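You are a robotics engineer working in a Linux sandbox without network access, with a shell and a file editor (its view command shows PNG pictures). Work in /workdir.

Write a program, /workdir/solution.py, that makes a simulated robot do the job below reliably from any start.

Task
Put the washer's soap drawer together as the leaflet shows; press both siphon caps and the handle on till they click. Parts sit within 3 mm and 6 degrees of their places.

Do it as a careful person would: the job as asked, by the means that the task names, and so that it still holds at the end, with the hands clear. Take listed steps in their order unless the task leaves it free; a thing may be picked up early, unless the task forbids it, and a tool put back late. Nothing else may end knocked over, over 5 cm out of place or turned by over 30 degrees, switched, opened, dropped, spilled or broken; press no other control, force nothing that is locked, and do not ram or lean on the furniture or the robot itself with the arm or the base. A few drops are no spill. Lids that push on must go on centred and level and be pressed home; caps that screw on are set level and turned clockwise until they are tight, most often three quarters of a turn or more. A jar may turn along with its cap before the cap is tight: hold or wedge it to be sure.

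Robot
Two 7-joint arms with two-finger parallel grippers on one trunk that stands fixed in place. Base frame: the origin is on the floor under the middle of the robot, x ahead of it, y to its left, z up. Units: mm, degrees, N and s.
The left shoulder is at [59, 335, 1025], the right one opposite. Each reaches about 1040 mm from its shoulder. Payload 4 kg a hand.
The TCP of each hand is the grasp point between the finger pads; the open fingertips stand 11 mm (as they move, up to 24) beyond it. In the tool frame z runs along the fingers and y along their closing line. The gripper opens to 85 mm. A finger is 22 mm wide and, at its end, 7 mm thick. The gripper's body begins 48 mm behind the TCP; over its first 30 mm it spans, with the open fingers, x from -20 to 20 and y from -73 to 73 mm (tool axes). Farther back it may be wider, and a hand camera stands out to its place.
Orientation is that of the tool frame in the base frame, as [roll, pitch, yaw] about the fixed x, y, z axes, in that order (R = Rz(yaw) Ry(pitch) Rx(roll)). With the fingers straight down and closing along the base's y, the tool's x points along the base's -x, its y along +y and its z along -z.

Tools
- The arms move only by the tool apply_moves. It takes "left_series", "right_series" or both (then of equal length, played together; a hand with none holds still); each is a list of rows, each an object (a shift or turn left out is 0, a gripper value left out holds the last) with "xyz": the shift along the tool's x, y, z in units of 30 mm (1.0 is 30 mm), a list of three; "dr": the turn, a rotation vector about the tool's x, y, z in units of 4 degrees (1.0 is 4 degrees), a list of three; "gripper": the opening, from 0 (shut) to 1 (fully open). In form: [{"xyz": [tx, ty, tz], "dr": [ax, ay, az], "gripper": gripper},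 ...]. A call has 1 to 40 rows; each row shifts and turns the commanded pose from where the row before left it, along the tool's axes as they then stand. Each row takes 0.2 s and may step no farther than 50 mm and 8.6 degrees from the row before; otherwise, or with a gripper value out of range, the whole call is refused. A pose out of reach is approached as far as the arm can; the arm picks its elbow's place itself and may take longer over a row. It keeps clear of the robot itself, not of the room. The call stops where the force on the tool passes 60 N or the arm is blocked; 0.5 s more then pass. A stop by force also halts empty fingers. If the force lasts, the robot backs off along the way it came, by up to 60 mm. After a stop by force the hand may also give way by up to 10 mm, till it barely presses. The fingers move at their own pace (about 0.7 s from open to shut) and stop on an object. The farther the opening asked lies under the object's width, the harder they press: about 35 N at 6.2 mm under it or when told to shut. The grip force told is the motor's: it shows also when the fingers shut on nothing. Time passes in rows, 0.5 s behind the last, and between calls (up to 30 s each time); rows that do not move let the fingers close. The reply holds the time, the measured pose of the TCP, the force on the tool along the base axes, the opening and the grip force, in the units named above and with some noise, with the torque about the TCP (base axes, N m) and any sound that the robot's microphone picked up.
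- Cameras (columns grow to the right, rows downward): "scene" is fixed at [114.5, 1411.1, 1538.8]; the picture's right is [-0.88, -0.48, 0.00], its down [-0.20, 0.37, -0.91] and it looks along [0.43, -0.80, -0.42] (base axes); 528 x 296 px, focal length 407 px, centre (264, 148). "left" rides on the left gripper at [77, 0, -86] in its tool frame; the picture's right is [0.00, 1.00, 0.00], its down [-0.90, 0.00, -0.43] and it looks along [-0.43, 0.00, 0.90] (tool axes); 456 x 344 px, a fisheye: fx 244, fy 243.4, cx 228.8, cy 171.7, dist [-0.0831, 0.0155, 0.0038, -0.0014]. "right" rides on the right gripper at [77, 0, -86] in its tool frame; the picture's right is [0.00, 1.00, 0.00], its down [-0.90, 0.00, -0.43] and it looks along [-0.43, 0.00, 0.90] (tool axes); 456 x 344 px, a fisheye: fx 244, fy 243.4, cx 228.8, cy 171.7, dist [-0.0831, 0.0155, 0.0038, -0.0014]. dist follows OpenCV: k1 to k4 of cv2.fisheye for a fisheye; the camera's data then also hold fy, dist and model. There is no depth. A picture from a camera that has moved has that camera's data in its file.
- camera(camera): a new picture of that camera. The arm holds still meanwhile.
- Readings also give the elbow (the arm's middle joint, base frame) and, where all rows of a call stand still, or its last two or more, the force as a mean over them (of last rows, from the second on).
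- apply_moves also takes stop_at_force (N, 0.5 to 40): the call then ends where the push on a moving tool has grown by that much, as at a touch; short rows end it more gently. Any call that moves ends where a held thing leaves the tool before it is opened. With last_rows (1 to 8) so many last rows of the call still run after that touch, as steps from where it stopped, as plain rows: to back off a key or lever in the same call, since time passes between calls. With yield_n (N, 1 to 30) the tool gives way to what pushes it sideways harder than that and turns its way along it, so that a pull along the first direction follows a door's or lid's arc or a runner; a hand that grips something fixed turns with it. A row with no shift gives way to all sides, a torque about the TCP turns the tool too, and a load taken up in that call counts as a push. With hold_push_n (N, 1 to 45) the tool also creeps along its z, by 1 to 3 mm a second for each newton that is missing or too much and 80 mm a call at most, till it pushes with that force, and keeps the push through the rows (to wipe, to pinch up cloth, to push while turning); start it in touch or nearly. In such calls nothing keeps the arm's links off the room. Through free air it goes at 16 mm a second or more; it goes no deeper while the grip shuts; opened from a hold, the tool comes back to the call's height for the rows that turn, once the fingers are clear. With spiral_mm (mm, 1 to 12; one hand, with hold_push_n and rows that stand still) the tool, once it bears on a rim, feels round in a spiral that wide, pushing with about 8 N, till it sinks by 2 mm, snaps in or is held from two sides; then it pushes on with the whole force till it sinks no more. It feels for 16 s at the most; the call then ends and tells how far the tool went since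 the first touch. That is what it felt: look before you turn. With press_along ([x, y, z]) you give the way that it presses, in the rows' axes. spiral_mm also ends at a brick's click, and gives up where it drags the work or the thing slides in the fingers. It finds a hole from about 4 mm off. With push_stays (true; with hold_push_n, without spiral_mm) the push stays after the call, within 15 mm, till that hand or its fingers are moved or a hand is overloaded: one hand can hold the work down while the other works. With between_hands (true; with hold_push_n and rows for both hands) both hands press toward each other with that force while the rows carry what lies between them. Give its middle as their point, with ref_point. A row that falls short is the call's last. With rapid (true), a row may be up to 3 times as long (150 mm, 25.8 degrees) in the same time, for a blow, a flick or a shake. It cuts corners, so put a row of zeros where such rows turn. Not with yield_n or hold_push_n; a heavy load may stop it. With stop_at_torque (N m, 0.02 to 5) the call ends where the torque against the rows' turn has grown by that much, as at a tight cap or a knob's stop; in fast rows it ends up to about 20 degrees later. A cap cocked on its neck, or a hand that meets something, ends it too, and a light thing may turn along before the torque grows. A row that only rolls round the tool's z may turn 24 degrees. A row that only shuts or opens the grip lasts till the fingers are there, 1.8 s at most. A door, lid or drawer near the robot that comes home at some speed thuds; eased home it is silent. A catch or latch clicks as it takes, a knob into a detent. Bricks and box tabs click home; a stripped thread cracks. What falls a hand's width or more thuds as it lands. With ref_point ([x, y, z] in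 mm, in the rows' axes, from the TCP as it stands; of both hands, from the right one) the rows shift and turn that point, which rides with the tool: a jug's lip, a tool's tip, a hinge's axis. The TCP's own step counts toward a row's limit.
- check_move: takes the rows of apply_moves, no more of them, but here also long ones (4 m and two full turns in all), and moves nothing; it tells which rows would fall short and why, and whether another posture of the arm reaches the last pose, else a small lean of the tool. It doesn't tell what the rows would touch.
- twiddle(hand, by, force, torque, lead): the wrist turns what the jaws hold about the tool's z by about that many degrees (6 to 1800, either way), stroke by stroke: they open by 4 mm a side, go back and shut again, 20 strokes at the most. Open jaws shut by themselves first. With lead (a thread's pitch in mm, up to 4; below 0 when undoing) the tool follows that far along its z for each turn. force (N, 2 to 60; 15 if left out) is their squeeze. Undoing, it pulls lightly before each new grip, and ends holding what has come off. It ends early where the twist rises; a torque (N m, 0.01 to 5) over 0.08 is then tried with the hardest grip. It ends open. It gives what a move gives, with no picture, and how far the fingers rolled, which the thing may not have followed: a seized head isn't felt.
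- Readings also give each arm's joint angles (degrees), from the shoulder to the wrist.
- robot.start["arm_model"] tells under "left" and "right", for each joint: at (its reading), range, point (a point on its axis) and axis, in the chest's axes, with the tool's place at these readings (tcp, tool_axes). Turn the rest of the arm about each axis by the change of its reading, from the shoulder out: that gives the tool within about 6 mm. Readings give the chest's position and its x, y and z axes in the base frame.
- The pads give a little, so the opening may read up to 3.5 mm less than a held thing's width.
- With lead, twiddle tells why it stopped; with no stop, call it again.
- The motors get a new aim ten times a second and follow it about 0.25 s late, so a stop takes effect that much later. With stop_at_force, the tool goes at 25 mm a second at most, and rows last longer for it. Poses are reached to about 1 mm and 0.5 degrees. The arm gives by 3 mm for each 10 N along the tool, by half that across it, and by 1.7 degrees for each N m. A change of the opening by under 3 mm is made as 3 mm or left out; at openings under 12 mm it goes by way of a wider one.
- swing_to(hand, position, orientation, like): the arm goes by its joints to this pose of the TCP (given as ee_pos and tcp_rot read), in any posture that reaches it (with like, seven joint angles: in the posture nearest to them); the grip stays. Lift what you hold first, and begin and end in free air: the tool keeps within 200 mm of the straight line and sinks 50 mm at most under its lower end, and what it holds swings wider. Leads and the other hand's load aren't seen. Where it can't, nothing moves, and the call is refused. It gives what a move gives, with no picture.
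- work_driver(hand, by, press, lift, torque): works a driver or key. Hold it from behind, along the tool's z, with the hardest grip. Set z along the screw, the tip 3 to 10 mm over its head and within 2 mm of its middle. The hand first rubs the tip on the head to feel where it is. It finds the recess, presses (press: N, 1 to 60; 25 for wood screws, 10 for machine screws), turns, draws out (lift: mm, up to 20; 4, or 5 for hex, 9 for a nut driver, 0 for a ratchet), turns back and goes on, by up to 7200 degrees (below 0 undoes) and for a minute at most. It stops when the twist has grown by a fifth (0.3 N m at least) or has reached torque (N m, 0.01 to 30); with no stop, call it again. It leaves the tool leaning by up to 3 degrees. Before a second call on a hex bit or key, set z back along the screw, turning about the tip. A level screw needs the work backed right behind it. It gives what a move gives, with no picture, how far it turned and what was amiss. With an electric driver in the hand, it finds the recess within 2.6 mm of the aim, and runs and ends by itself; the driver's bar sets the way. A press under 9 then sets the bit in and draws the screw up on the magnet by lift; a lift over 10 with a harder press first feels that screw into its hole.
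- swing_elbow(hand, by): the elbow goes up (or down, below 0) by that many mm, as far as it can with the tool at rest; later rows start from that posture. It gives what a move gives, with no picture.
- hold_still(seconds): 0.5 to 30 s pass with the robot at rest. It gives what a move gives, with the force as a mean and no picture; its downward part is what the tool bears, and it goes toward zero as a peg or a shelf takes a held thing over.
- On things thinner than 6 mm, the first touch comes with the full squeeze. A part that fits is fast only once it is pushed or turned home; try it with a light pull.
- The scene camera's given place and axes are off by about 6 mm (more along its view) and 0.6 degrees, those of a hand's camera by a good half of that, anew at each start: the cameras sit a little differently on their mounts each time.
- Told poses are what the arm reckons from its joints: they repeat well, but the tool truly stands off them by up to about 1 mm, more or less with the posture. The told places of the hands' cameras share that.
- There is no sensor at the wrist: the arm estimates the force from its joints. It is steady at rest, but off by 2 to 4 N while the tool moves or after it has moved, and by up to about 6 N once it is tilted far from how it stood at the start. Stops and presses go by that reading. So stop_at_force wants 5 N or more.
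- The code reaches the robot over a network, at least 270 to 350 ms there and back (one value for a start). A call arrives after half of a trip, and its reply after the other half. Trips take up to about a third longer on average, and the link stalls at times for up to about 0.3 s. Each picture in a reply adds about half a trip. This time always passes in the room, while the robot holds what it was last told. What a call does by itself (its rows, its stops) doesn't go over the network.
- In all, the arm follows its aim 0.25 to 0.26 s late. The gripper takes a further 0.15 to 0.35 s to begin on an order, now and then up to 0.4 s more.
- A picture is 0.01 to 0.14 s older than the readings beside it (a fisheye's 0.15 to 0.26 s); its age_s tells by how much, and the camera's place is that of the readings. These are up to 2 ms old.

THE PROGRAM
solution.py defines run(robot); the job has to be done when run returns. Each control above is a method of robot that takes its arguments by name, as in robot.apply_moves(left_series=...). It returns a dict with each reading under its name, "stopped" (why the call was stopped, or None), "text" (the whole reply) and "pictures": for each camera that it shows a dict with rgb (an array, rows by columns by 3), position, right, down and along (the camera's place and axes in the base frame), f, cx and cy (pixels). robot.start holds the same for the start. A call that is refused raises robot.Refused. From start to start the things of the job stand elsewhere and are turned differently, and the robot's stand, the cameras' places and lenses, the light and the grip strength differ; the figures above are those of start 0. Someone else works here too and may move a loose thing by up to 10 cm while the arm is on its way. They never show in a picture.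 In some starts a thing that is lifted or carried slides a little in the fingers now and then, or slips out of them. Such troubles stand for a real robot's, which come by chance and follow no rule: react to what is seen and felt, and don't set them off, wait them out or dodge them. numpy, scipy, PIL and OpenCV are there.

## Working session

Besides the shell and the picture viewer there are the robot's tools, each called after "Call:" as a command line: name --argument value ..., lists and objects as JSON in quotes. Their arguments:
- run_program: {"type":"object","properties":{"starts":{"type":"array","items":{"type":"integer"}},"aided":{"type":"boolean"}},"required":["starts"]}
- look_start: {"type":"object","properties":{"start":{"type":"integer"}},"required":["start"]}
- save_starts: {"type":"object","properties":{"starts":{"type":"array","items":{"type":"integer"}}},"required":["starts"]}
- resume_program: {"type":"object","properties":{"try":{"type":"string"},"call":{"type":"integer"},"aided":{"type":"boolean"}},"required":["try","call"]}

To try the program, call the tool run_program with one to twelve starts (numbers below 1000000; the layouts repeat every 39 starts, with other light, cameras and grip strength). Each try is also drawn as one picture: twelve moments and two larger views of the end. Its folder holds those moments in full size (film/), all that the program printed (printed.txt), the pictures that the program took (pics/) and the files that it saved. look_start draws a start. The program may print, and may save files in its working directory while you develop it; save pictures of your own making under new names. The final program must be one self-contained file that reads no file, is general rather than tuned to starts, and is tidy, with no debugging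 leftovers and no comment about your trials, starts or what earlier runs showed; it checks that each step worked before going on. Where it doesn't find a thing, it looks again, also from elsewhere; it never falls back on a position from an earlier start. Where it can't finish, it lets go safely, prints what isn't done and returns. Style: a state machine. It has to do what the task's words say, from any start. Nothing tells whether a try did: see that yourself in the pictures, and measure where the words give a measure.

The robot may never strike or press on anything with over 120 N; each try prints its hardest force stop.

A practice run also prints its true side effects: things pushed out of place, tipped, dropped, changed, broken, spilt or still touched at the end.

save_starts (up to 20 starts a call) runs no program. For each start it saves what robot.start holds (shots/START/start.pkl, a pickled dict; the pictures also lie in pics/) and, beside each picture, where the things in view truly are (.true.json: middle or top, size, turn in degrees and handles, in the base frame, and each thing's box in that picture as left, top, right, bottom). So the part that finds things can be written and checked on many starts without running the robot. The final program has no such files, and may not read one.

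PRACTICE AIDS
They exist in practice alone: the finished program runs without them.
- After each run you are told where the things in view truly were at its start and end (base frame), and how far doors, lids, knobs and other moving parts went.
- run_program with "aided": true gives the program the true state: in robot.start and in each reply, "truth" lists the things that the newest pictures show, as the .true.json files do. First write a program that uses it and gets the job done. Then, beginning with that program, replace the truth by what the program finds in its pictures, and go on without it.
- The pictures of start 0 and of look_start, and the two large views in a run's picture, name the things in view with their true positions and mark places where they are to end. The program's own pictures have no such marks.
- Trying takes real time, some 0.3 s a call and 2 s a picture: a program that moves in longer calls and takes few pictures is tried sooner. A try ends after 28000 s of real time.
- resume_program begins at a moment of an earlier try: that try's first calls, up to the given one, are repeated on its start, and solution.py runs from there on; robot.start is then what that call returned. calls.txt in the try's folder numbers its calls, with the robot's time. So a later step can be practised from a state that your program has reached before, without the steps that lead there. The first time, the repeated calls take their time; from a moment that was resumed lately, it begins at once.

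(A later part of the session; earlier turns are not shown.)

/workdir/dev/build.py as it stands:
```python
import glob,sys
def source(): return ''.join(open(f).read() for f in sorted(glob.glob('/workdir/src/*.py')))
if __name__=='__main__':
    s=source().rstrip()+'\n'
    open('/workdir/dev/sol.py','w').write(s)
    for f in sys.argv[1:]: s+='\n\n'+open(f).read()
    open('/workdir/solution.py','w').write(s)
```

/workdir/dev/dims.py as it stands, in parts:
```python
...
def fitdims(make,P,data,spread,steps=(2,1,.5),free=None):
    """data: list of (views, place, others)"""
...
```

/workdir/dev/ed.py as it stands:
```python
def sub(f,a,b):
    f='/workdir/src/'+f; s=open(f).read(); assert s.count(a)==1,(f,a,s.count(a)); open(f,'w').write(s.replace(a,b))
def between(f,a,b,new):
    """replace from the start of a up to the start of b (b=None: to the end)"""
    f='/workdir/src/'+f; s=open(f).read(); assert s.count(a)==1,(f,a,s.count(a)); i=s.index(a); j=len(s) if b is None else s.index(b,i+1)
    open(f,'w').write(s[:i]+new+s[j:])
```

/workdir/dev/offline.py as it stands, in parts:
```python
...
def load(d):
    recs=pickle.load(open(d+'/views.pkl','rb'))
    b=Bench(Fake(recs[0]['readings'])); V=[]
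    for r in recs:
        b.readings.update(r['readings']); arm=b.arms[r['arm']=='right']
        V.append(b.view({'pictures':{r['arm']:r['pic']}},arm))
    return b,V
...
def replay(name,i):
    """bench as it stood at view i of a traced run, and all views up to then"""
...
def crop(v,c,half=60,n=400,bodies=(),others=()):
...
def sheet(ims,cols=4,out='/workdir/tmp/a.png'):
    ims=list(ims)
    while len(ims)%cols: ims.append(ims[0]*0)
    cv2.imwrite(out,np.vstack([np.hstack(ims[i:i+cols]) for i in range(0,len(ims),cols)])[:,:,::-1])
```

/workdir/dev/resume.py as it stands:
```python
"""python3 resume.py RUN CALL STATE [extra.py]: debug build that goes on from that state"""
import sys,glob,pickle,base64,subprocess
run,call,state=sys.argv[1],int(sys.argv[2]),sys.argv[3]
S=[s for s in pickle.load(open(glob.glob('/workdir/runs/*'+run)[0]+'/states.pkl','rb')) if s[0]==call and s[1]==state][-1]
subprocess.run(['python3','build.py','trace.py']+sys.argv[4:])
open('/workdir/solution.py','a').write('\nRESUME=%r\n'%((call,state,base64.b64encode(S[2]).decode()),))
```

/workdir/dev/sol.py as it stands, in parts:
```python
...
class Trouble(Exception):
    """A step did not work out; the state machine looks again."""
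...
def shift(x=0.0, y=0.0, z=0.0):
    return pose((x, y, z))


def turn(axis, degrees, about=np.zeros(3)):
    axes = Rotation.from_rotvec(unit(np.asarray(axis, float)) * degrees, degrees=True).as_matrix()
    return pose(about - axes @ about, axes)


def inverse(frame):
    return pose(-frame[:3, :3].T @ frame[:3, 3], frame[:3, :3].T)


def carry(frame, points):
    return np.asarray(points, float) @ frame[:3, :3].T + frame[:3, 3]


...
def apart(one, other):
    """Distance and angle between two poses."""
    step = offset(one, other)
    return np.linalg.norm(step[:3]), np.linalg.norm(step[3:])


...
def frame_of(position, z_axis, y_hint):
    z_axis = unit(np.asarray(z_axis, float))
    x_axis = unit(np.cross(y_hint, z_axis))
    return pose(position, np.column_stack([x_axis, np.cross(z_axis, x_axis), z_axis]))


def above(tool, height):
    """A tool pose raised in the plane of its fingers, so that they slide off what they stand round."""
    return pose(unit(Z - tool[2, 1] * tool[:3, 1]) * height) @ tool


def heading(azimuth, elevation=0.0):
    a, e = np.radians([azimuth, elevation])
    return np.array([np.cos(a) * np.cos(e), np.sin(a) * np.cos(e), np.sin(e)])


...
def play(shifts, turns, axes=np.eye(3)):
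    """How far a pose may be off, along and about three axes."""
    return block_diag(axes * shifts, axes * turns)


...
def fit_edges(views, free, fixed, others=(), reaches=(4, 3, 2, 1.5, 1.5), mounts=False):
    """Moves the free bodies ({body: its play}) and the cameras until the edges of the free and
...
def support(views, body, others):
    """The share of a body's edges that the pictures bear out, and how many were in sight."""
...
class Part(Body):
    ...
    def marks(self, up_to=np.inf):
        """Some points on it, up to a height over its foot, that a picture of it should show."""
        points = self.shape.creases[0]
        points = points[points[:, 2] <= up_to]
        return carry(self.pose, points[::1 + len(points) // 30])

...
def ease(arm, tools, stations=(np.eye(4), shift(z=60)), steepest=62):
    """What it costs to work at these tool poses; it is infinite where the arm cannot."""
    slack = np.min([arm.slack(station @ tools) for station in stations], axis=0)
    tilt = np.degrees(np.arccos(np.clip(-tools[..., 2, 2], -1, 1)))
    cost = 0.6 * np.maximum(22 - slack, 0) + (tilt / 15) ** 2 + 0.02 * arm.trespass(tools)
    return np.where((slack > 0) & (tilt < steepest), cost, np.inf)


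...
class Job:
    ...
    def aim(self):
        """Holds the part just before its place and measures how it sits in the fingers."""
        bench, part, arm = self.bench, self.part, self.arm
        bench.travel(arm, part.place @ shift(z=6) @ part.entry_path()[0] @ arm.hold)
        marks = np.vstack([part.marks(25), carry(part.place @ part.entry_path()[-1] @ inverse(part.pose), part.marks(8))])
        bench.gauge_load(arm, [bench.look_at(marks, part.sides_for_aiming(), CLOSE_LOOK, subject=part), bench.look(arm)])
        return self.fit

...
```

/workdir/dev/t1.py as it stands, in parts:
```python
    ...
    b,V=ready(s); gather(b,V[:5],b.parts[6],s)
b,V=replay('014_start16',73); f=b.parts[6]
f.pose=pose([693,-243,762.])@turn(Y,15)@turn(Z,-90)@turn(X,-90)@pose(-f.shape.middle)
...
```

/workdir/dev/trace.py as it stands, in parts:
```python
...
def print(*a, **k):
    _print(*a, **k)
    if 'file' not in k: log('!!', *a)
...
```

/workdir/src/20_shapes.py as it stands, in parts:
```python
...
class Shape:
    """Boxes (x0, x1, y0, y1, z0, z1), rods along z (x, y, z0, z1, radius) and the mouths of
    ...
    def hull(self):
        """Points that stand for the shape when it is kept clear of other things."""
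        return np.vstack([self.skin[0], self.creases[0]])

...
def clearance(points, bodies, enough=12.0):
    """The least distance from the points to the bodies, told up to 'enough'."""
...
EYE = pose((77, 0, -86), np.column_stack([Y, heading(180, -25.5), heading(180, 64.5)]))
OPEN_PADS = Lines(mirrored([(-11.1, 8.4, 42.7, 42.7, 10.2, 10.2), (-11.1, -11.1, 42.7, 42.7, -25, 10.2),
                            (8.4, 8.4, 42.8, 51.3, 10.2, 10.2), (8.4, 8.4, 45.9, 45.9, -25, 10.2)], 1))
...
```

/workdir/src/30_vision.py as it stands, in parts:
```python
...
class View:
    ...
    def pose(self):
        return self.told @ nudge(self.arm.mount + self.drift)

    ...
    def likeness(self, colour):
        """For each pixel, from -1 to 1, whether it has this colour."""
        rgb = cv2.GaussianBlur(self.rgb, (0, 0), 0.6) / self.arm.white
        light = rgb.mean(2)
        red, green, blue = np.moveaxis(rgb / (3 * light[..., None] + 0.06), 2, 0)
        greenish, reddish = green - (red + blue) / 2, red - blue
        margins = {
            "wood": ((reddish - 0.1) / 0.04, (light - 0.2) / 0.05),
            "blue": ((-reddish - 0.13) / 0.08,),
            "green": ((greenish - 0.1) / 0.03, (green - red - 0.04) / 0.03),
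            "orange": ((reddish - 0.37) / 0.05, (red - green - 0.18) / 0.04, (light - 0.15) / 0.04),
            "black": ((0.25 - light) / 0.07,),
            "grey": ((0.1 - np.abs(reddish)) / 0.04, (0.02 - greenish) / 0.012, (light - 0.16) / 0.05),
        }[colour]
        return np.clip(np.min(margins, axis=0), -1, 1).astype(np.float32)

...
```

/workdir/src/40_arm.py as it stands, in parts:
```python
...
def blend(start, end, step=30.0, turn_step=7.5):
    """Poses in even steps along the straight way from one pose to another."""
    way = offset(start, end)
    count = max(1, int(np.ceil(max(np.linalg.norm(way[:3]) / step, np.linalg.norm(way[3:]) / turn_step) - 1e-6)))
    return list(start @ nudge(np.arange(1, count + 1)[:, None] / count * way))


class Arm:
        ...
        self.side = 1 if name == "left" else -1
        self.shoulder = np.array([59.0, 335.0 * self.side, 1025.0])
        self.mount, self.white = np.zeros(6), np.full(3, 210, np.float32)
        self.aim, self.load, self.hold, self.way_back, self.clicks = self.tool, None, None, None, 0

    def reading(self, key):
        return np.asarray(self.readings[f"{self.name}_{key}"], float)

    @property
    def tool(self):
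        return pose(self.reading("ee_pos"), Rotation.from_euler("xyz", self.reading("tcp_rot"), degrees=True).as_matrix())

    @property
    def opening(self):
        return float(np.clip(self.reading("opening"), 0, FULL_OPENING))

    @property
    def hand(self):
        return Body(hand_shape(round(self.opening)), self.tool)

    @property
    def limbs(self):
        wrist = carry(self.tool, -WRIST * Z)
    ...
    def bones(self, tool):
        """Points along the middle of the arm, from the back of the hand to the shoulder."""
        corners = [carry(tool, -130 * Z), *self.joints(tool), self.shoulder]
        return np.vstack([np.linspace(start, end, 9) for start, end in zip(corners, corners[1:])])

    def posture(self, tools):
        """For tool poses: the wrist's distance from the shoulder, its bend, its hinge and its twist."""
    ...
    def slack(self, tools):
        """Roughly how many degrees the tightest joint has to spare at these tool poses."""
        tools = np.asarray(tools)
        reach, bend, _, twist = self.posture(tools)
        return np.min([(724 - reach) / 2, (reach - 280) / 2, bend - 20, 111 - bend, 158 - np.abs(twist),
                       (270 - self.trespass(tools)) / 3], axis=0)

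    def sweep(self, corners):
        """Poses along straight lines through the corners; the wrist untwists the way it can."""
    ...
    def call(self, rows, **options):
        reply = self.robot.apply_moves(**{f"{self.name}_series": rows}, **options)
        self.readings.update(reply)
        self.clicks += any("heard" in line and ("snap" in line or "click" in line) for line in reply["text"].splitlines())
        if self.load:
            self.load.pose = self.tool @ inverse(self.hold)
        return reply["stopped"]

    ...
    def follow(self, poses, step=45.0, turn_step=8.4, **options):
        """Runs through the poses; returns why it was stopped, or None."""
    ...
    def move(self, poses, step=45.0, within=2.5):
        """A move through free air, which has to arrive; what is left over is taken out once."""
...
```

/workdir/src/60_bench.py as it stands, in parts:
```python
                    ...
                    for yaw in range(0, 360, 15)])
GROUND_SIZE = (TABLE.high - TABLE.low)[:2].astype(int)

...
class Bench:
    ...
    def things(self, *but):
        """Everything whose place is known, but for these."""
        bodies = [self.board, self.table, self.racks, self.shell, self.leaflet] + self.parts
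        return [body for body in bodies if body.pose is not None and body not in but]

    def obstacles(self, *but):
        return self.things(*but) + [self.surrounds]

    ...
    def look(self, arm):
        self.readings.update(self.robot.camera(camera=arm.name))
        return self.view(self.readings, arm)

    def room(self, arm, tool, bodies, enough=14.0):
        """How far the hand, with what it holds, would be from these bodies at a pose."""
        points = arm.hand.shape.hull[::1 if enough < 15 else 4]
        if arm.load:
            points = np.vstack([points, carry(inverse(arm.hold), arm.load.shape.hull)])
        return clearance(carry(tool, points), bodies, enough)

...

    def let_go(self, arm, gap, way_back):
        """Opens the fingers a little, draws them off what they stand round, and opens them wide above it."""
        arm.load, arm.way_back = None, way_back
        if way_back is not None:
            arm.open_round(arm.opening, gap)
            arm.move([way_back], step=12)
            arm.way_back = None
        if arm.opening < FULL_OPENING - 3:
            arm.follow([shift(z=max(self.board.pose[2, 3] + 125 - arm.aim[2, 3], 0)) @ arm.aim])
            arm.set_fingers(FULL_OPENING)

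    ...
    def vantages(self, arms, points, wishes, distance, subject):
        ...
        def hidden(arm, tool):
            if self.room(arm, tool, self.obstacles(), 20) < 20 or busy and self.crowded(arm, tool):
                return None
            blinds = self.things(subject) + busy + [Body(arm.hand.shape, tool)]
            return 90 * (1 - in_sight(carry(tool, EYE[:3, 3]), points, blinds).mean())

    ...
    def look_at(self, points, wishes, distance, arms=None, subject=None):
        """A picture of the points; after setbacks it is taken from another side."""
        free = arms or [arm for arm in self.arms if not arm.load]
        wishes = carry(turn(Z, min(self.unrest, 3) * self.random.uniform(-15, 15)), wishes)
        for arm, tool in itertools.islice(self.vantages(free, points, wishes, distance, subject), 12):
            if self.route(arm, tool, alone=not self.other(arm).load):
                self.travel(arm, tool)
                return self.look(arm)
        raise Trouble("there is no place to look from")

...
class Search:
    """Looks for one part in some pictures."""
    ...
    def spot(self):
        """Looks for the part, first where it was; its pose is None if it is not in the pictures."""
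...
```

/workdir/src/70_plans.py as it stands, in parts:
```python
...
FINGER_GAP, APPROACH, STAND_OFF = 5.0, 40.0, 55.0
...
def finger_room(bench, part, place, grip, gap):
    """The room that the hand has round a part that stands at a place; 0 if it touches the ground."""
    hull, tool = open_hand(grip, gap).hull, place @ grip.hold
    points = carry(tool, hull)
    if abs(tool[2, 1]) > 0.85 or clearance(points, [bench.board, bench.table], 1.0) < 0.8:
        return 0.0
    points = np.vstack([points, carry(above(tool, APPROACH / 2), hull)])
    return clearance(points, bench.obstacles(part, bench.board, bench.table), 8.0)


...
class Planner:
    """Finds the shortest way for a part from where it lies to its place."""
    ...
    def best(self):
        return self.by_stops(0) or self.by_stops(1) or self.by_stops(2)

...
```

View /workdir/tmp/a.png

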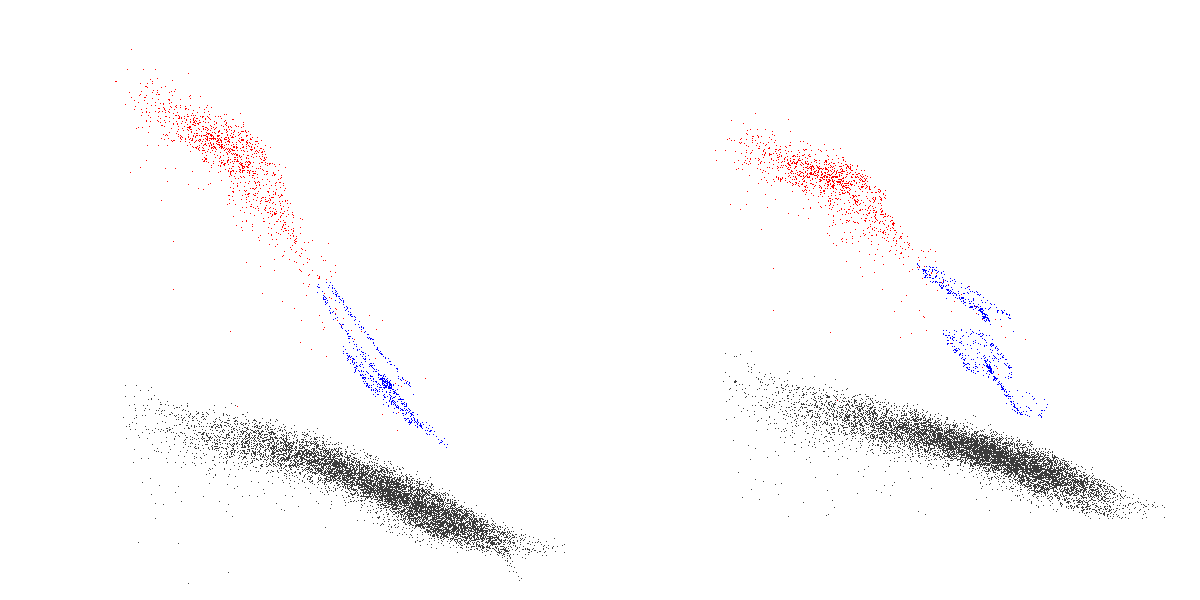

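```bash
cd /workdir/dev; export OMP_NUM_THREADS=1 OPENBLAS_NUM_THREADS=1; cat > e.py <<'E'
from ed import *
sub('30_vision.py','''"orange": ((reddish - 0.37) / 0.05, (red - green - 0.18) / 0.04, (light - 0.15) / 0.04),''','''"orange": ((red - green + 0.16 * light - 0.21) / 0.02, (reddish - 0.18) / 0.04, (light - 0.17) / 0.04),''')
between('60_bench.py','    def room(self, arm, tool','    def let_go(','''    def room(self, arm, tool, bodies, enough=WIDE_BERTH):
        """How far the hand, with what it holds or the space between its fingers, would be from these bodies."""
        held = carry(inverse(arm.hold), arm.load.shape.hull) if arm.load else JAWS.hull
        return clearance(carry(tool, np.vstack([arm.hand.shape.hull[::3], held[::2]])), bodies, enough)

    def crowded(self, arm, tool, margin=0.0):
        """Whether an arm would come too near the other one at a tool pose."""
        other = self.other(arm)
        return (cdist(arm.bones(tool), other.bones(other.aim)).min() < 135 + margin
                or self.room(arm, tool, other.limbs, 31 + margin) < 30 + margin)

    def clear_above(self, arm, tool):
        """The lowest pose over a tool pose that gives everything a wide berth, and the room that it has."""
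        poses = [shift(z=height) @ tool for height in range(0, 121, 15)]
        rooms = [self.room(arm, raised, self.obstacles(arm.load)) for raised in poses]
        return poses[np.argmax(rooms)], max(rooms)

    def detours(self, arm, start, end, chances):
        """The corners of ways between two poses: straight, over the top, and some that are drawn by lot."""
        yield []
        for rise, aside in itertools.product((0, 30, 65, 110, 170), (0 * X, -0.8 * X, 1.5 * arm.side * Y)):
            level = max(start[2, 3], end[2, 3]) + rise
            yield [pose(aside * rise + (level - tool[2, 3]) * Z) @ tool for tool in (start, end)]
        for _ in range(chances):
            yield [pose(self.random.normal((-30, 50 * arm.side, 50), 50)) @ tool @ shift(z=-self.random.uniform(0, 70))
                   for tool in (start, end)]

    def route(self, arm, goal, alone=False, chances=0):
        """A clear way from where the tool is to a pose in free air, or None."""
        (start, first_room), (end, last_room) = self.clear_above(arm, arm.aim), self.clear_above(arm, goal)
        bodies, needed = self.obstacles(arm.load), min(first_room, last_room) - 3
        least_slack = min(arm.slack([start, end]).min(), 0) - 5
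        for corners in self.detours(arm, start, end, chances):
            poses = arm.sweep([start] + corners + [end])
            if arm.slack(poses).min() > least_slack and all(
                    self.room(arm, tool, bodies) > needed and (alone or not self.crowded(arm, tool, -15))
                    for tool in poses[::2] + poses[1::2]):
                return blend(arm.aim, start, 15) + [start] + poses + [end] + blend(end, goal, 15)
        return None

    def travel(self, arm, goal):
        """Takes the tool to a pose in free air; the other hand makes way if it has to."""
        self.unwind(arm)
        other = self.other(arm)
        poses = self.route(arm, goal, not other.load, 60)
        if not poses:
            raise Trouble(f"there is no clear way for the {arm.name} hand")
        if not other.load and any(self.crowded(arm, tool, 40) for tool in poses[::-1]):
            self.park(other)
        arm.move(poses)

    def parking_place(self, arm):
        return shift(380, 560 * arm.side, self.board.pose[2, 3] + 290) @ turn(Z, 150 * arm.side) @ turn(Y, 180)

    def park(self, arm):
        if apart(arm.aim, self.parking_place(arm))[0] > 20:
            poses = not arm.flipped and self.route(arm, self.parking_place(arm), chances=60)
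            arm.move(poses) if poses else self.swing_away(arm)

    def swing_away(self, arm):
        """Goes up high, and from there by the joints to the parking place, in the usual posture."""
        arm.follow([shift(z=max(self.board.pose[2, 3] + 260 - arm.aim[2, 3], 0)) @ arm.aim], step=20)
        arm.swing(self.parking_place(arm))

    def unwind(self, arm):
        if arm.flipped:
            self.swing_away(arm)

''')
sub('60_bench.py','''GROUND_SIZE = ''','''WIDE_BERTH = 21.0
GROUND_SIZE = ''')
sub('60_bench.py','''self.room(arm, tool, self.obstacles(), 20) < 20 or''','''self.room(arm, tool, self.obstacles()) < WIDE_BERTH or''')
sub('60_bench.py','''        wishes = carry(turn(Z, min''','''        for arm in free:
            self.unwind(arm)
        wishes = carry(turn(Z, min''')
sub('20_shapes.py','''OPEN_PADS = ''','''JAWS = Shape([(-11, 11, -30, 30, 0, 20)], spacing=7)
OPEN_PADS = ''')
sub('40_arm.py','''    @property
    def hand(self):''','''    @property
    def flipped(self):
        """Whether the wrist is bent the other way than usual."""
        return self.reading("joint angles")[5] < 0

    @property
    def hand(self):''')
sub('40_arm.py','''        reply = self.robot.apply_moves(**{f"{self.name}_series": rows}, **options)
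        self.readings.update(reply)
''','''        return self.note(self.robot.apply_moves(**{f"{self.name}_series": rows}, **options))

    def swing(self, goal):
        self.note(self.robot.swing_to(
            hand=self.name, position=goal[:3, 3].tolist(),
            orientation=Rotation.from_matrix(goal[:3, :3]).as_euler("xyz", degrees=True).tolist(),
            like=[45 * self.side, 15, 15 * self.side, 90, 0, 75, -60 * self.side]))
        self.aim = self.tool

    def note(self, reply):
        self.readings.update(reply)
''')
sub('70_plans.py','''    points = np.vstack([points, carry(above(tool, APPROACH / 2), hull)])''','''    points = np.vstack([points] + [carry(above(tool, height), hull[::2]) for height in (APPROACH / 2, APPROACH)])''')
E
python3 e.py; python3 - <<'E'
from offline import *
import time
b,V=replay('014_start8',len(pickle.load(open('/workdir/runs/014_start8/views.pkl','rb')))-1)
arm=b.arms[0]; t=time.time(); r=b.route(arm,b.parking_place(arm),chances=60); print(r and len(r),time.time()-t)
b,V=replay('014_start16',73); f=b.parts[6]; t=time.time()
print(Search(b,f,V[70:74]).spot(),f.middle,f.down,time.time()-t)
p=Planner(b,f).best(); print(p.arm.name,p.final,p.onward is not None,p.grip.width,time.time()-t)
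E
grep -n "stride" ../src/*
```

```text
44 0.6315469741821289
True [ 693.44057903 -242.36111068  762.49405912] [-0.16013577 -0.92346405  0.34866986] 8.730671644210815
right False True 62.6 9.360793590545654
../src/40_arm.py:89:            stride = 30.0 if self.load else 42.0
../src/40_arm.py:90:            count = 1 + int(max(apart(start, end)[0] / stride, angle(start[:3, 2], end[:3, 2]) / 4,
```

```bash
cd /workdir/dev; ./lg 014_start8 "== find " 170 | grep -v "^   call" | grep -B12 -A3 -m1 "cannot get out"; tail -3 ../runs/014_start8/calls.txt | cut -c1-200; ls ../runs/014_start8
```

```text
  gauge long divider 0.83 moved [0.3, -0.5, -0.8, -0.1, 0.1, -0.1] to place [0.2, -0.4, -0.7, -0.2, 0.1, -0.1] shell [0.1, 0, -0.1, 0, 0.1, -0] [0.8, 0, -1.9] [41, 42]
== find [short divider] t=534 cpu=112 views=43 call=186
  spot short divider True [84.9, -209.9, 34.7] [-0, 0.01, -1] [0.97] [-0.4, 0.5, 0.3] [43]
  plan right final w 4 tilts [10, 10] slack [35, 28] room [8, 8] to [23, -1, 3]
== reach [short divider] t=546 cpu=114 views=44 call=189
  reach [0.96] [-0.1, 0.3, -0.2, 0.5, 0, -0] [-0.5, 0.4, 0]
== aim [short divider] t=564 cpu=115 views=45 call=197
  gauge short divider 0.91 moved [0.5, 1, 0.7, 0.6, 0.3, -0.1] to place [3.9, 0.8, 69.3, 0.8, -7.7, -0.2] shell [-0.8, 0.6, 0.5, -0, -0, 0] [0.2, 0.9, 0.4] [45, 46]
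== fit [short divider] t=576 cpu=117 views=47 call=201
== check [short divider] t=597 cpu=117 views=47 call=209
  gauge short divider 0.85 moved [0.9, -0.2, 0.3, 0.2, -0.5, 0.2] to place [0.9, -0.1, 0.3, 0.3, -0.5, 0.2] shell [-0, -0.1, 0.1, -0, -0, -0] [-0.1, 0.8, -0.1] [47, 48]
== find [short divider] t=597 cpu=117 views=49 call=211
!! find: the left hand cannot get out of the way
== find [short divider] t=597 cpu=118 views=49 call=211
!! find: the left hand cannot get out of the way
== find [short divider] t=597 cpu=120 views=49 call=211
209 596.8 s apply_moves
210 597.1 s camera
211 597.6 s camera
calls.txt
film
film.png
log.txt
pics
printed.txt
solution.py
states.pkl
views.pkl
```

```bash
cd /workdir/dev; python3 resume.py 014_start8 211 find
```

```text
(no output)
```

Call:
resume_program --try "014_start8" --call 211 --aided true

```text
start 8: the program ran to its end; ended at 1233 s after 229 calls; force stops 0; side effects: none; picture: runs/015_start8/film.png
truly, at the start (base frame, mm): long divider middle [528.0, 30.0, 785.0], turned -90.0 degrees; short divider middle [713.0, -160.0, 784.0], turned -90.0 degrees; gel flap middle [713.0, -240.0, 784.0], turned -90.0 degrees; sieve middle [613.0, -160.0, 784.0], turned -90.0 degrees; short divider middle [613.0, -240.0, 784.0], turned -90.0 degrees; softener cover middle [555.0, 223.0, 763.0], turned 4.0 degrees; front panel middle [678.0, 350.0, 790.0], turned 180.0 degrees; siphon cap middle [591.0, -281.0, 761.0], turned 134.0 degrees; siphon cap middle [649.0, -210.0, 761.0], turned 18.0 degrees; drawer handle middle [588.0, 299.0, 758.0], turned -13.0 degrees; soap drawer job board middle [628.0, 50.0, 752.0], turned -90.0 degrees; soap drawer shell middle [683.0, 34.0, 778.0], turned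 -90.0 degrees
truly, at the end (base frame, mm): long divider middle [683.0, 29.0, 789.0], turned -90.0 degrees; short divider middle [650.0, 49.0, 788.0], turned -90.0 degrees; gel flap middle [718.0, 69.0, 788.0], turned 90.0 degrees; sieve middle [717.0, -56.0, 788.0], turned -91.0 degrees; short divider middle [649.0, -20.0, 788.0], turned -90.0 degrees; softener cover middle [570.0, 226.0, 763.0], turned -89.0 degrees; front panel middle [678.0, 350.0, 790.0], turned 180.0 degrees; siphon cap middle [650.0, 15.0, 775.0], turned -127.0 degrees; drawer handle middle [588.0, 299.0, 758.0], turned -13.0 degrees
fit: the softener cover does not go in
fit: the softener cover does not go in
fit: the softener cover does not go in
fit: the softener cover does not go in
fit: the softener cover does not go in
fit: the softener cover does not go in
fit: the softener cover does not go in
fit: the softener cover does not go in
fit: the softener cover does not go in
fit: the softener cover does not go in
Not done: softener cover, front panel, handle
```

```bash
cd /workdir/dev; ./lg 015_start8 "== find .gel" 190 | head -48
```

```text
== find [gel flap] t=742 cpu=14 views=12 call=263
  spot gel flap True [84.5, -289.8, 34.2] [-0, -0.01, -1] [0.92] [-0.9, 0.5, -0.2] [12]
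  plan left pass w 4 tilts [60, 48] slack [10, 37] room [8, 8] to [-105, -142, 65]
== reach [gel flap] t=754 cpu=16 views=13 call=266
  reach [0.88] [0.3, -0.6, -0, -0.5, 0, 0.2] [-0.6, 0.2, -0.3]
== pass_on [gel flap] t=783 cpu=17 views=14 call=276
  gauge gel flap 0.74 moved [3.3, -0.8, -5.5, -0, 3.5, -0.9] to place [-196, -163, 57.3, 6.4, 21.4, -97.6] shell [0.5, -0.5, 0.3, 0, -0, -0] [-1.7, -3.7, -6.6] [14, 15]
== aim [gel flap] t=818 cpu=18 views=16 call=290
  gauge gel flap 0.92 moved [2.5, 0.8, 5.3, 0.5, 3.2, -0.5] to place [1.5, 0.4, 72.5, 0.2, 11.2, -0.5] shell [-0.4, 0.4, 0.9, 0, -0, 0] [-0.4, 0.2, 0.2] [16, 17]
== fit [gel flap] t=838 cpu=20 views=18 call=296
   call r 3  F [-1, 0, -2] open 4.0 26.1 [-2, -0.3, 62.8, -0.4, 7.9, 0.3] 
   call r 3  F [-1, 1, -2] open 4.0 26.4 [-2.4, 0.2, 62.7, 0.1, 8.2, -0.2] 
   call r 23 s12 F [-0, 1, -2] open 4.0 25.9 [-0.3, 0.6, 44.2, -0, 0.1, -0.1] 
   call r 17 s14 F [-1, 0, 1] open 4.0 25.9 [0.8, 0, 1, -0, 0.1, -0.1] 
== check [gel flap] t=859 cpu=20 views=18 call=304
  gauge gel flap 0.94 moved [0.3, -0.7, 0.6, -0.3, -0, 0.8] to place [0.3, -0.7, 0.6, -0.3, 0, 0.8] shell [0, 0, -0, 0, -0, -0] [-0.5, 0.8, -0.2] [18, 19]
== find [softener cover] t=859 cpu=21 views=20 call=306
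  spot softener cover True [-71.5, 173.5, 12.5] [0.01, 0.01, -1] [0.92] [1.3, 0.9, -1] [20, 21]
  plan left final w 10 tilts [1, 0] slack [22, 43] room [8, 8] to [21, 52, 49]
== reach [softener cover] t=879 cpu=24 views=22 call=311
  reach [0.92] [-0.6, -0.2, -0, -0.1, -0.1, 0] [0.7, 0.7, -1]
== aim [softener cover] t=902 cpu=26 views=23 call=319
  gauge softener cover 0.82 moved [-1.4, -0.4, -0.4, 0.4, 0.1, -0] to place [-2, 0.2, 21, 0.3, -0.1, 0.3] shell [0.2, 0.1, -0.4, 0, 0, 0.1] [-0.5, 0.8, -0.9] [23, 24]
== fit [softener cover] t=916 cpu=28 views=25 call=323
   call l 3  F [-1, 0, 1] open 11.9 29.6 [-0.6, 1.4, 14.8, 0.3, -0.1, 0.3] 
   call l 3  F [-0, -0, 2] open 11.9 29.7 [0.4, -0.3, 14.5, -0.2, -0.4, -0.2] 
   call l 9 s12 F [1, -2, 3] open 11.9 29.9 [1.4, -0.3, 5.4, -0.2, -0.4, -0.1] 
   call l 4 s14 F [2, -2, 7] open 11.9 30.2 [2.1, 0.3, 4.3, -0.1, -0.3, -0.2] 
   short left [5.2, 0.4] goal [649, 118, 834] [-0.01, -0.01, -1] model [641, 67, 65] q [2, 61, -45, 58, 39, 74, 50] elbow [426, 322, 1232]
!! fit: the softener cover does not go in
== aim [softener cover] t=926 cpu=28 views=25 call=328
  gauge softener cover 0.81 moved [0.2, 0, -0.2, -0.4, -0.2, -0] to place [1.3, -1.1, 20.2, -0.6, -0.6, -0.1] shell [0.1, 0.3, 0.2, 0, -0, -0.2] [-0.3, 0.1, -1.4] [25, 26]
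== fit [softener cover] t=943 cpu=31 views=27 call=333
   call l 3  F [1, 0, 0] open 11.9 29.7 [0.7, -0.5, 14.5, -0.2, -0.3, -0.1] 
   call l 9 s12 F [1, 0, 3] open 11.9 29.4 [0.5, -0.5, 6.4, -0.2, -0.1, -0.1] 
   call l 4 s14 F [-1, 1, 9] open 11.9 29.3 [0.6, -0.3, 6.1, -0.1, 0.2, -0] 
   short left [6.7, 0.3] goal [649, 119, 835] [0, -0, -1] model [639, 66, 65] q [2, 61, -45, 59, 40, 74, 49] elbow [425, 321, 1235]
!! fit: the softener cover does not go in
== aim [softener cover] t=952 cpu=31 views=27 call=337
  gauge softener cover 0.79 moved [-0.4, -0.2, 0.3, -0.1, 0.4, -0.1] to place [0.4, -0.5, 20.6, -0.1, 0.4, -0.1] shell [0.1, 0.1, 0.2, -0, 0, 0] [0.3, 0.8, -0.8] [27, 28]
== fit [softener cover] t=969 cpu=34 views=29 call=342
   call l 3  F [-0, -0, 1] open 11.9 29.8 [0.6, -0.5, 14.9, 0.1, 0, -0.2] 
   call l 3  F [0, 0, 1] open 11.9 29.9 [-0.8, -0, 13.8, 0.1, 0, -0.2] 
   call l 9 s12 F [0, 0, 6] open 11.9 29.9 [-0.2, -0.3, 6.4, -0, 0.2, -0.2] 
   call l 4 s14 F [-2, 1, 12] open 11.9 30.0 [-0.1, 0.2, 6.1, 0.2, 0.3, 0] 
   short left [6.7, 0.4] goal [649, 119, 835] [0, -0.01, -1] model [638, 66, 65] q [2, 61, -45, 59, 40, 74, 49] elbow [425, 324, 1235]
!! fit: the softener cover does not go in
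== aim [softener cover] t=980 cpu=34 views=29 call=347
```

```bash
cd /workdir/dev; export OMP_NUM_THREADS=1 OPENBLAS_NUM_THREADS=1; ./lg 015_start8 "== find .soft" 190 | grep "gauge\|s14" | cut -c1-150; cat > t1.py <<'E'
from offline import *
ims=[]
for i in (23,25,27,29,31,33):
    b,V=replay('015_start8',i+2); 
    b2,_=replay('015_start8',i)
    c=b2.parts[7]; 
    v=V[i]; fit_edges([V[i],V[i+1]],{c:play(2,2),b2.shell:play(1,.2)},[],b2.things(c,b2.shell))
    print(carry(inverse(c.pose),v.eye).round())
    ims.append(crop(v,c.middle-8*Z,62,500,[c] if i in (25,31) else []))
sheet(ims,3)
E
python3 t1.py
```

```text
  gauge softener cover 0.82 moved [-1.4, -0.4, -0.4, 0.4, 0.1, -0] to place [-2, 0.2, 21, 0.3, -0.1, 0.3] shell [0.2, 0.1, -0.4, 0, 0, 0.1] [-0.5, 0.8
   call l 4 s14 F [2, -2, 7] open 11.9 30.2 [2.1, 0.3, 4.3, -0.1, -0.3, -0.2] 
  gauge softener cover 0.81 moved [0.2, 0, -0.2, -0.4, -0.2, -0] to place [1.3, -1.1, 20.2, -0.6, -0.6, -0.1] shell [0.1, 0.3, 0.2, 0, -0, -0.2] [-0.3
   call l 4 s14 F [-1, 1, 9] open 11.9 29.3 [0.6, -0.3, 6.1, -0.1, 0.2, -0] 
  gauge softener cover 0.79 moved [-0.4, -0.2, 0.3, -0.1, 0.4, -0.1] to place [0.4, -0.5, 20.6, -0.1, 0.4, -0.1] shell [0.1, 0.1, 0.2, -0, 0, 0] [0.3,
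   call l 4 s14 F [-2, 1, 12] open 11.9 30.0 [-0.1, 0.2, 6.1, 0.2, 0.3, 0] 
  gauge softener cover 0.83 moved [0.1, -0.1, -0.1, -0.2, -0.4, -0] to place [-0.3, -0.4, 20, -0.5, -0.3, -0] shell [-0, -0.1, -0.1, 0, -0, 0] [-0.7, 
   call l 4 s14 F [-1, -0, 10] open 11.9 30.4 [0.3, 0.3, 6.2, -0.1, 0.2, -0] 
  gauge softener cover 0.84 moved [-0.2, 0, -0, -0.1, 0.3, 0] to place [-0.2, 0.1, 19.8, -0.2, 0.2, -0] shell [-0.1, -0, 0.1, 0, -0, 0] [-0.3, 0.3, -1
   call l 4 s14 F [-2, 2, 10] open 11.9 29.7 [-0.3, 0.4, 6, -0.1, 0.2, -0] 
  gauge softener cover 0.74 moved [0.8, -0.5, 0.4, -0.3, -0.3, -0.1] to place [0.4, -0.1, 20, -0.4, -0.2, -0.3] shell [-0, -0.2, -0.2, 0, -0, 0.1] [-0
  gauge softener cover 0.77 moved [-0.2, -0, -0.3, 0.1, 0.2, -0] to place [-1.3, -0.4, 19.8, 0.1, 0.6, 0.1] shell [-0.1, -0.1, -0, 0, -0, 0.1] [-0.1, 
  gauge softener cover 0.85 moved [-0.2, -0.1, 0, 0.3, -0.1, 0] to place [0.6, -0.1, 19.7, 0, -0.1, 0.2] shell [0, 0.1, 0.3, -0, -0, -0.1] [-0.7, 0.4,
   call l 4 s14 F [-1, 1, 10] open 11.9 30.2 [0.7, 0.6, 6.2, 0, 0.2, -0.1] 
  gauge softener cover 0.75 moved [-0.1, 0, 0.2, -0.4, 0.2, 0.1] to place [0.2, -0.8, 20.2, -0.6, 0.2, -0.2] shell [0.1, -0.1, -0.2, -0, -0, 0] [-0.3,
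   call l 4 s14 F [-1, 1, 12] open 11.9 29.9 [-0.1, 0.8, 6.1, 0.1, 0.8, 0.1] 
  gauge softener cover 0.71 moved [0.3, -0.1, -0.6, -0.1, 0.4, -0.3] to place [-0.3, 0, 19.6, -0.2, 0.5, -0.4] shell [0.1, -0.4, 0.1, 0, -0, 0.1] [-0.
   call l 4 s14 F [1, -2, 5] open 11.9 29.7 [2.2, 0.5, 3.4, 0.2, 0, -0.1] 
[151.  13.  95.]
[ -22. -153.   82.]
[ -23. -152.   83.]
[   4. -157.   78.]
[   2. -157.   79.]
[ 30.  18. 184.]
```

View /workdir/tmp/a.png

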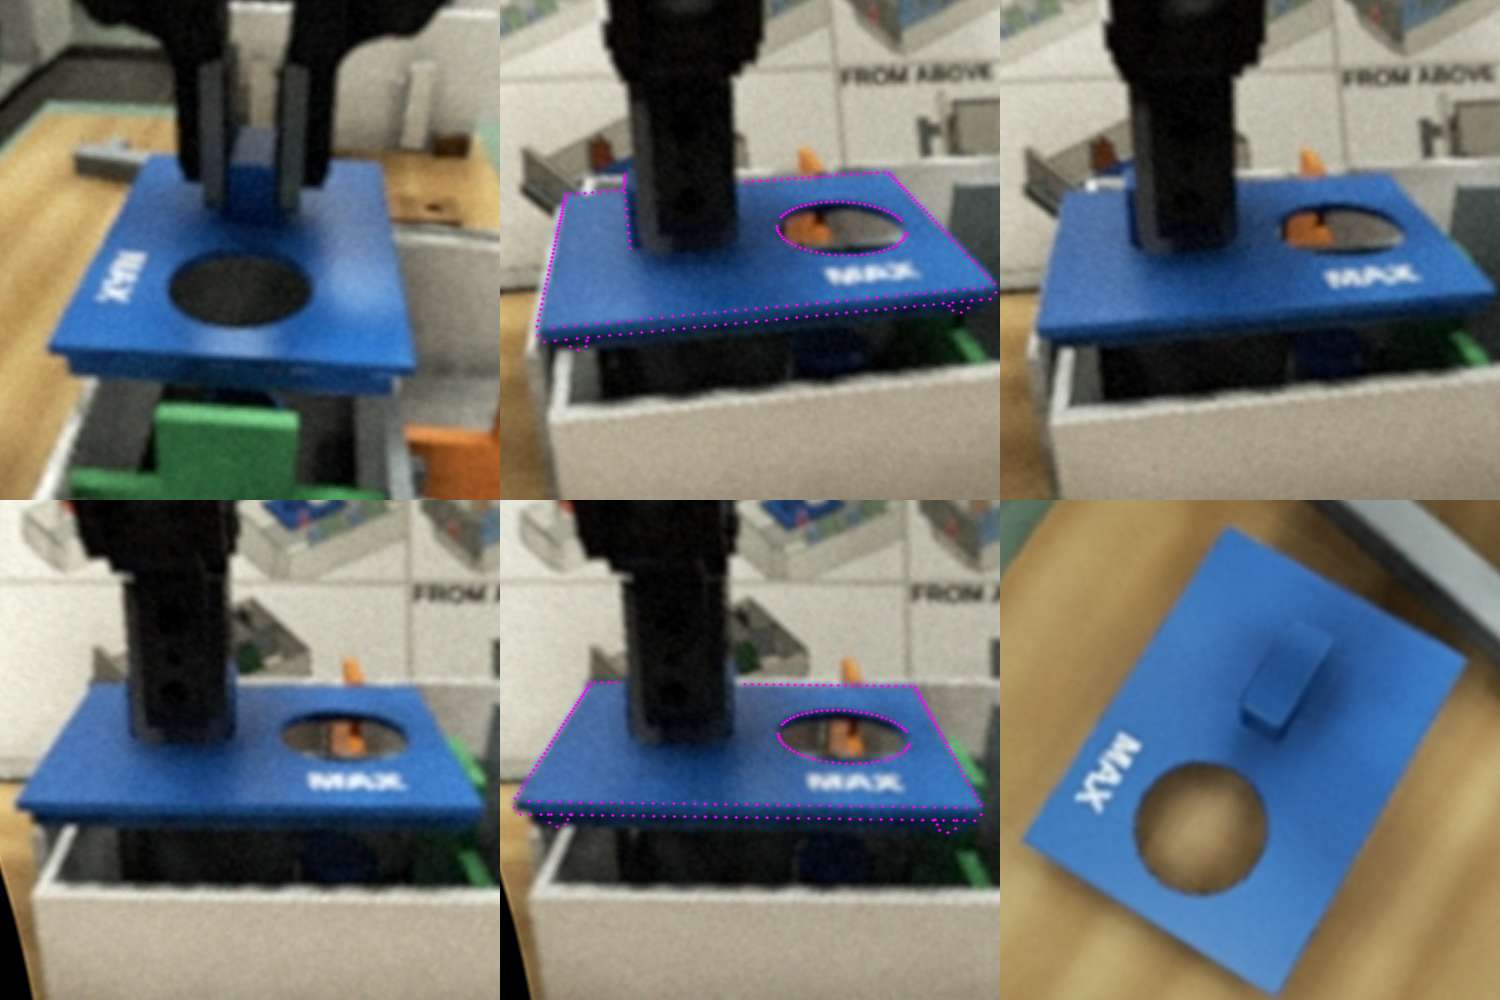

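```bash
cd /workdir/dev; cat > x_under.py <<'E'
def TWEAK(job):
    b, arm, part = job.bench, job.arm, job.part
    best = min(((float(ease(arm, t, steepest=100)), i, t) for i, t in enumerate([frame_of((500, 60, 930), heading(-90, -15), heading(0)) @ turn(Z, a) for a in range(0, 360, 30)])))
    b.travel(arm, best[2])
    for wish in (heading(-90, 15), heading(-130, 25), heading(-50, 25), heading(-90, 55), heading(-90, 85), heading(180, 30)):
        try: b.look_at(part.marks(), [wish], 150, subject=part)
        except Trouble as t: print(t)
    b.look(arm)
    job.aim = lambda: None
E
python3 resume.py 015_start8 319 aim x_under.py
```

```text
(no output)
```

Call:
resume_program --try "015_start8" --call 319 --aided true

```text
start 8: the program ran to its end; ended at 965 s after 16 calls; force stops 0; side effects: soapdrawer cover is still touched; picture: runs/016_start8/film.png
truly, at the start (base frame, mm): long divider middle [528.0, 30.0, 785.0], turned -90.0 degrees; short divider middle [713.0, -160.0, 784.0], turned -90.0 degrees; gel flap middle [713.0, -240.0, 784.0], turned -90.0 degrees; sieve middle [613.0, -160.0, 784.0], turned -90.0 degrees; short divider middle [613.0, -240.0, 784.0], turned -90.0 degrees; softener cover middle [555.0, 223.0, 763.0], turned 4.0 degrees; front panel middle [678.0, 350.0, 790.0], turned 180.0 degrees; siphon cap middle [591.0, -281.0, 761.0], turned 134.0 degrees; siphon cap middle [649.0, -210.0, 761.0], turned 18.0 degrees; drawer handle middle [588.0, 299.0, 758.0], turned -13.0 degrees; soap drawer job board middle [628.0, 50.0, 752.0], turned -90.0 degrees; soap drawer shell middle [683.0, 34.0, 778.0], turned -90.0 degrees
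truly, at the end (base frame, mm): long divider middle [683.0, 29.0, 789.0], turned -90.0 degrees; short divider middle [650.0, 49.0, 788.0], turned -90.0 degrees; gel flap middle [718.0, 68.0, 788.0], turned 90.0 degrees; sieve middle [718.0, -56.0, 788.0], turned -91.0 degrees; short divider middle [649.0, -20.0, 788.0], turned -90.0 degrees; softener cover middle [500.0, 42.0, 910.0], turned 90.0 degrees; front panel middle [678.0, 350.0, 790.0], turned 180.0 degrees; siphon cap middle [650.0, 14.0, 775.0], turned -127.0 degrees; siphon cap middle [650.0, 79.0, 775.0], turned -91.0 degrees; drawer handle middle [588.0, 299.0, 758.0], turned -13.0 degrees; soap drawer job board middle [628.0, 50.0, 752.0], turned -90.0 degrees; soap drawer shell middle [684.0, 33.0, 778.0], turned -90.0 degrees; soap drawer leaflet middle [882.0, 29.0, 873.0], turned -89.0 degrees
Not done: softener cover, front panel, handle
```

```bash
cd /workdir/dev; export OMP_NUM_THREADS=1 OPENBLAS_NUM_THREADS=1; cat > t1.py <<'E'
from offline import *
b,V=replay('016_start8',6); c=b.parts[7]
fit_edges(V,{c:play(3,3)},[],[],reaches=(8,6,5,4,3,2,2))
print(support(V,c,[]))
ims=[]
for v in V[:6]:
    print(carry(inverse(c.pose),v.eye).round())
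    im=crop(v,c.middle,62,500); im=(255*(im/255.)**0.6).astype(np.uint8); ov=crop(v,c.middle,62,500,[c]); m=(ov[...,1]<30)&(ov[...,0]>200); im[m]=(255,0,255); ims.append(im)
sheet(ims,3)
E
python3 t1.py
```

```text
(np.float64(0.6642424242424242), 1650)
[ -75.   -2. -127.]
[-87.  90. -73.]
[-91. -94. -79.]
[-141.   -9.  -50.]
[-151.  -12.   25.]
[-73. 127.  33.]
```

View /workdir/tmp/a.png

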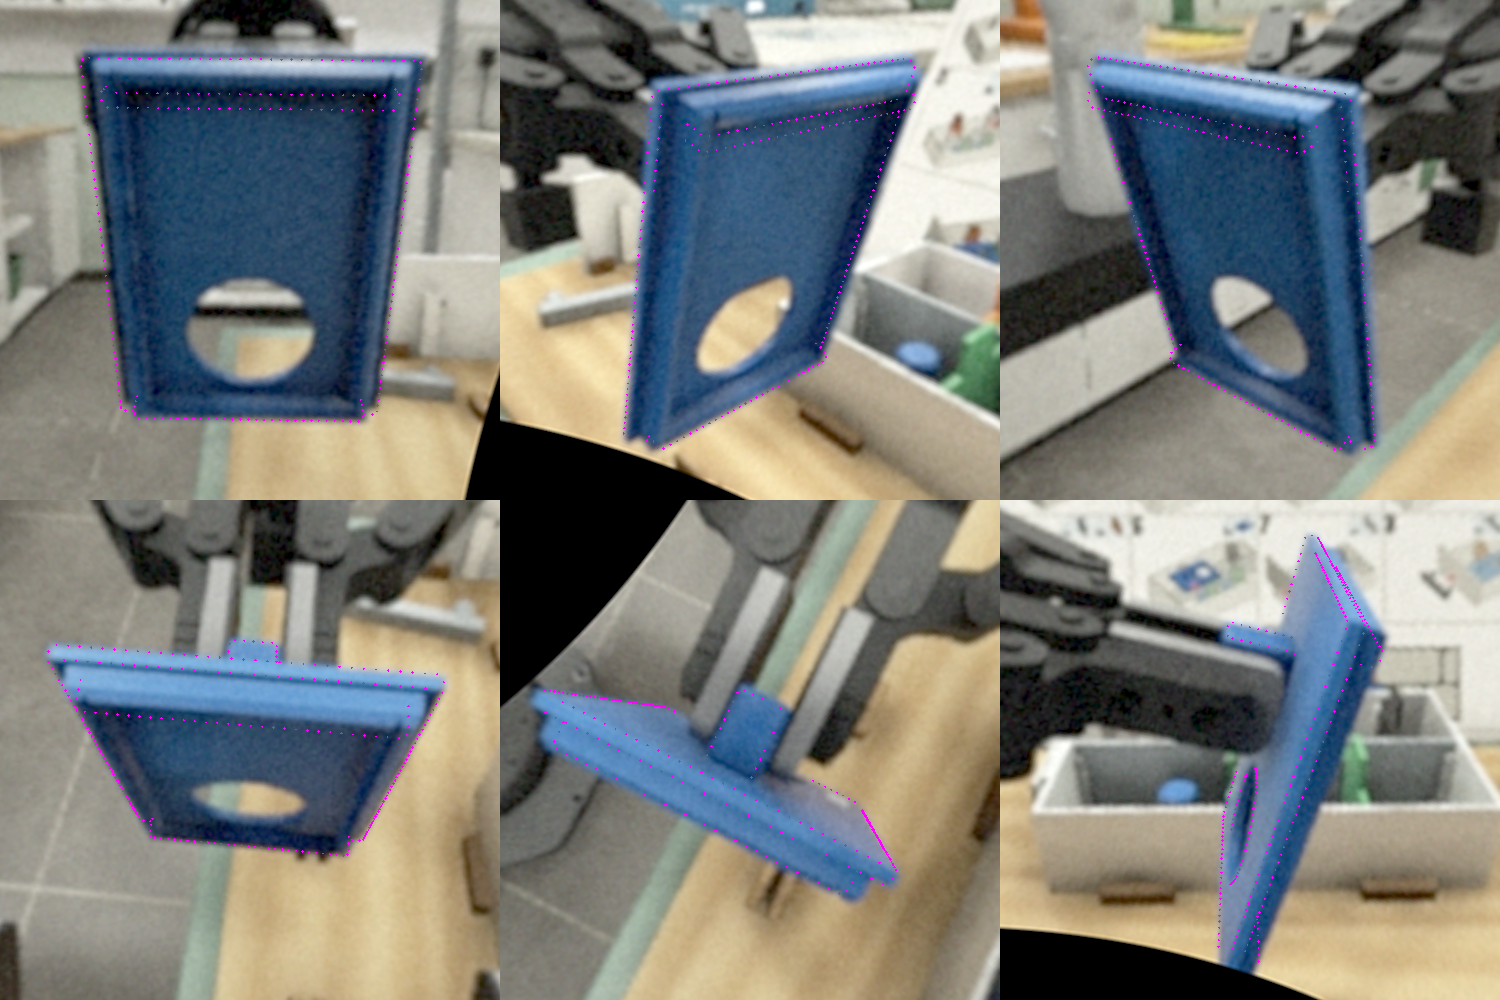

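```bash
cd /workdir/dev; cat dims.py | head -50
```

```text
from offline import *
def fitdims(make,P,data,spread,steps=(2,1,.5),free=None):
    """data: list of (views, place, others)"""
    def ev(P):
        sh=make(*P); tot=0;n=0;offs=[]
        for V,place,others in data:
            c=Body(sh,place.copy()); d0=[v.drift.copy() for v in V]
            fit_edges(V,{c:np.array(spread)},[],others,reaches=(2.5,1.5))
            for v,dd in zip(V,d0):
                p,nn=v.edges(c,[c]+others)
                if len(p):
                    d,st=v.nearest_edges(v.project(carry(c.pose,p)),nn,2); tot+=(np.exp(-(d/.5)**2)*(st>4)).sum(); n+=len(d)
                v.drift=dd
            offs.append(offset(place,c.pose))
        return round(tot/n,4),np.mean(offs,0).round(1)
    P=np.array(P,float); best=ev(P); print(P,best)
    for st in steps:
        for i in free or range(len(P)):
            for d in (st,-st):
                while True:
                    Q=P.copy();Q[i]+=d; r=ev(Q)
                    if r[0]>best[0]: P,best=Q,r
                    else: break
        print(P,best,flush=True)
```

```bash
cd /workdir/dev; export OMP_NUM_THREADS=1 OPENBLAS_NUM_THREADS=1; cat > t1.py <<'E'
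from dims import *
b,V=replay('016_start8',6); c=b.parts[7]
fit_edges(V,{c:play(3,3)},[],[],reaches=(8,6,5,4,3,2,2))
def make(x0,x1,y0,y1,z0,t,top,hx,hy,kx0,kx1,ky,kz,hole,hr):
    return Shape([(-hx,hx,-hy,hy,6,top),(kx0,kx1,-ky,ky,top,kz),(x0,x0+t,y0,y1,z0,6),(x1-t,x1,y0,y1,z0,6),(x0,x1,y0,y0+t,z0,6),(x0,x1,y1-t,y1,z0,6)],holes=[((hole,0,top),Z,hr),((hole,0,6),-Z,hr)])
P=[-45,45,-31,31,0,3,9,47,35,-29,-4,5,25,23,16]
fitdims(make,P,[(V[:6],c.pose,[])],play(1,1),steps=(1,.5))
E
python3 t1.py
```

```text
[-45.  45. -31.  31.   0.   3.   9.  47.  35. -29.  -4.   5.  25.  23.  16.] (np.float64(0.4202), array([ 0.5,  0.2,  0.6, -0.1, -0. ,  0. ]))
[-46.  45. -30.  29.   0.   2.   9.  47.  35. -29.  -3.   5.  26.  22.  16.] (np.float64(0.4895), array([ 0.5,  0.3,  0.6,  0. , -0.1,  0.1]))
[-45.5  45.  -30.   29.    0.    2.    9.   47.   34.5 -29.5  -3.    5.   26.   22.   16. ] (np.float64(0.5107), array([ 0.2,  0.2,  0.3, -0. , -0.2,  0.1]))
```

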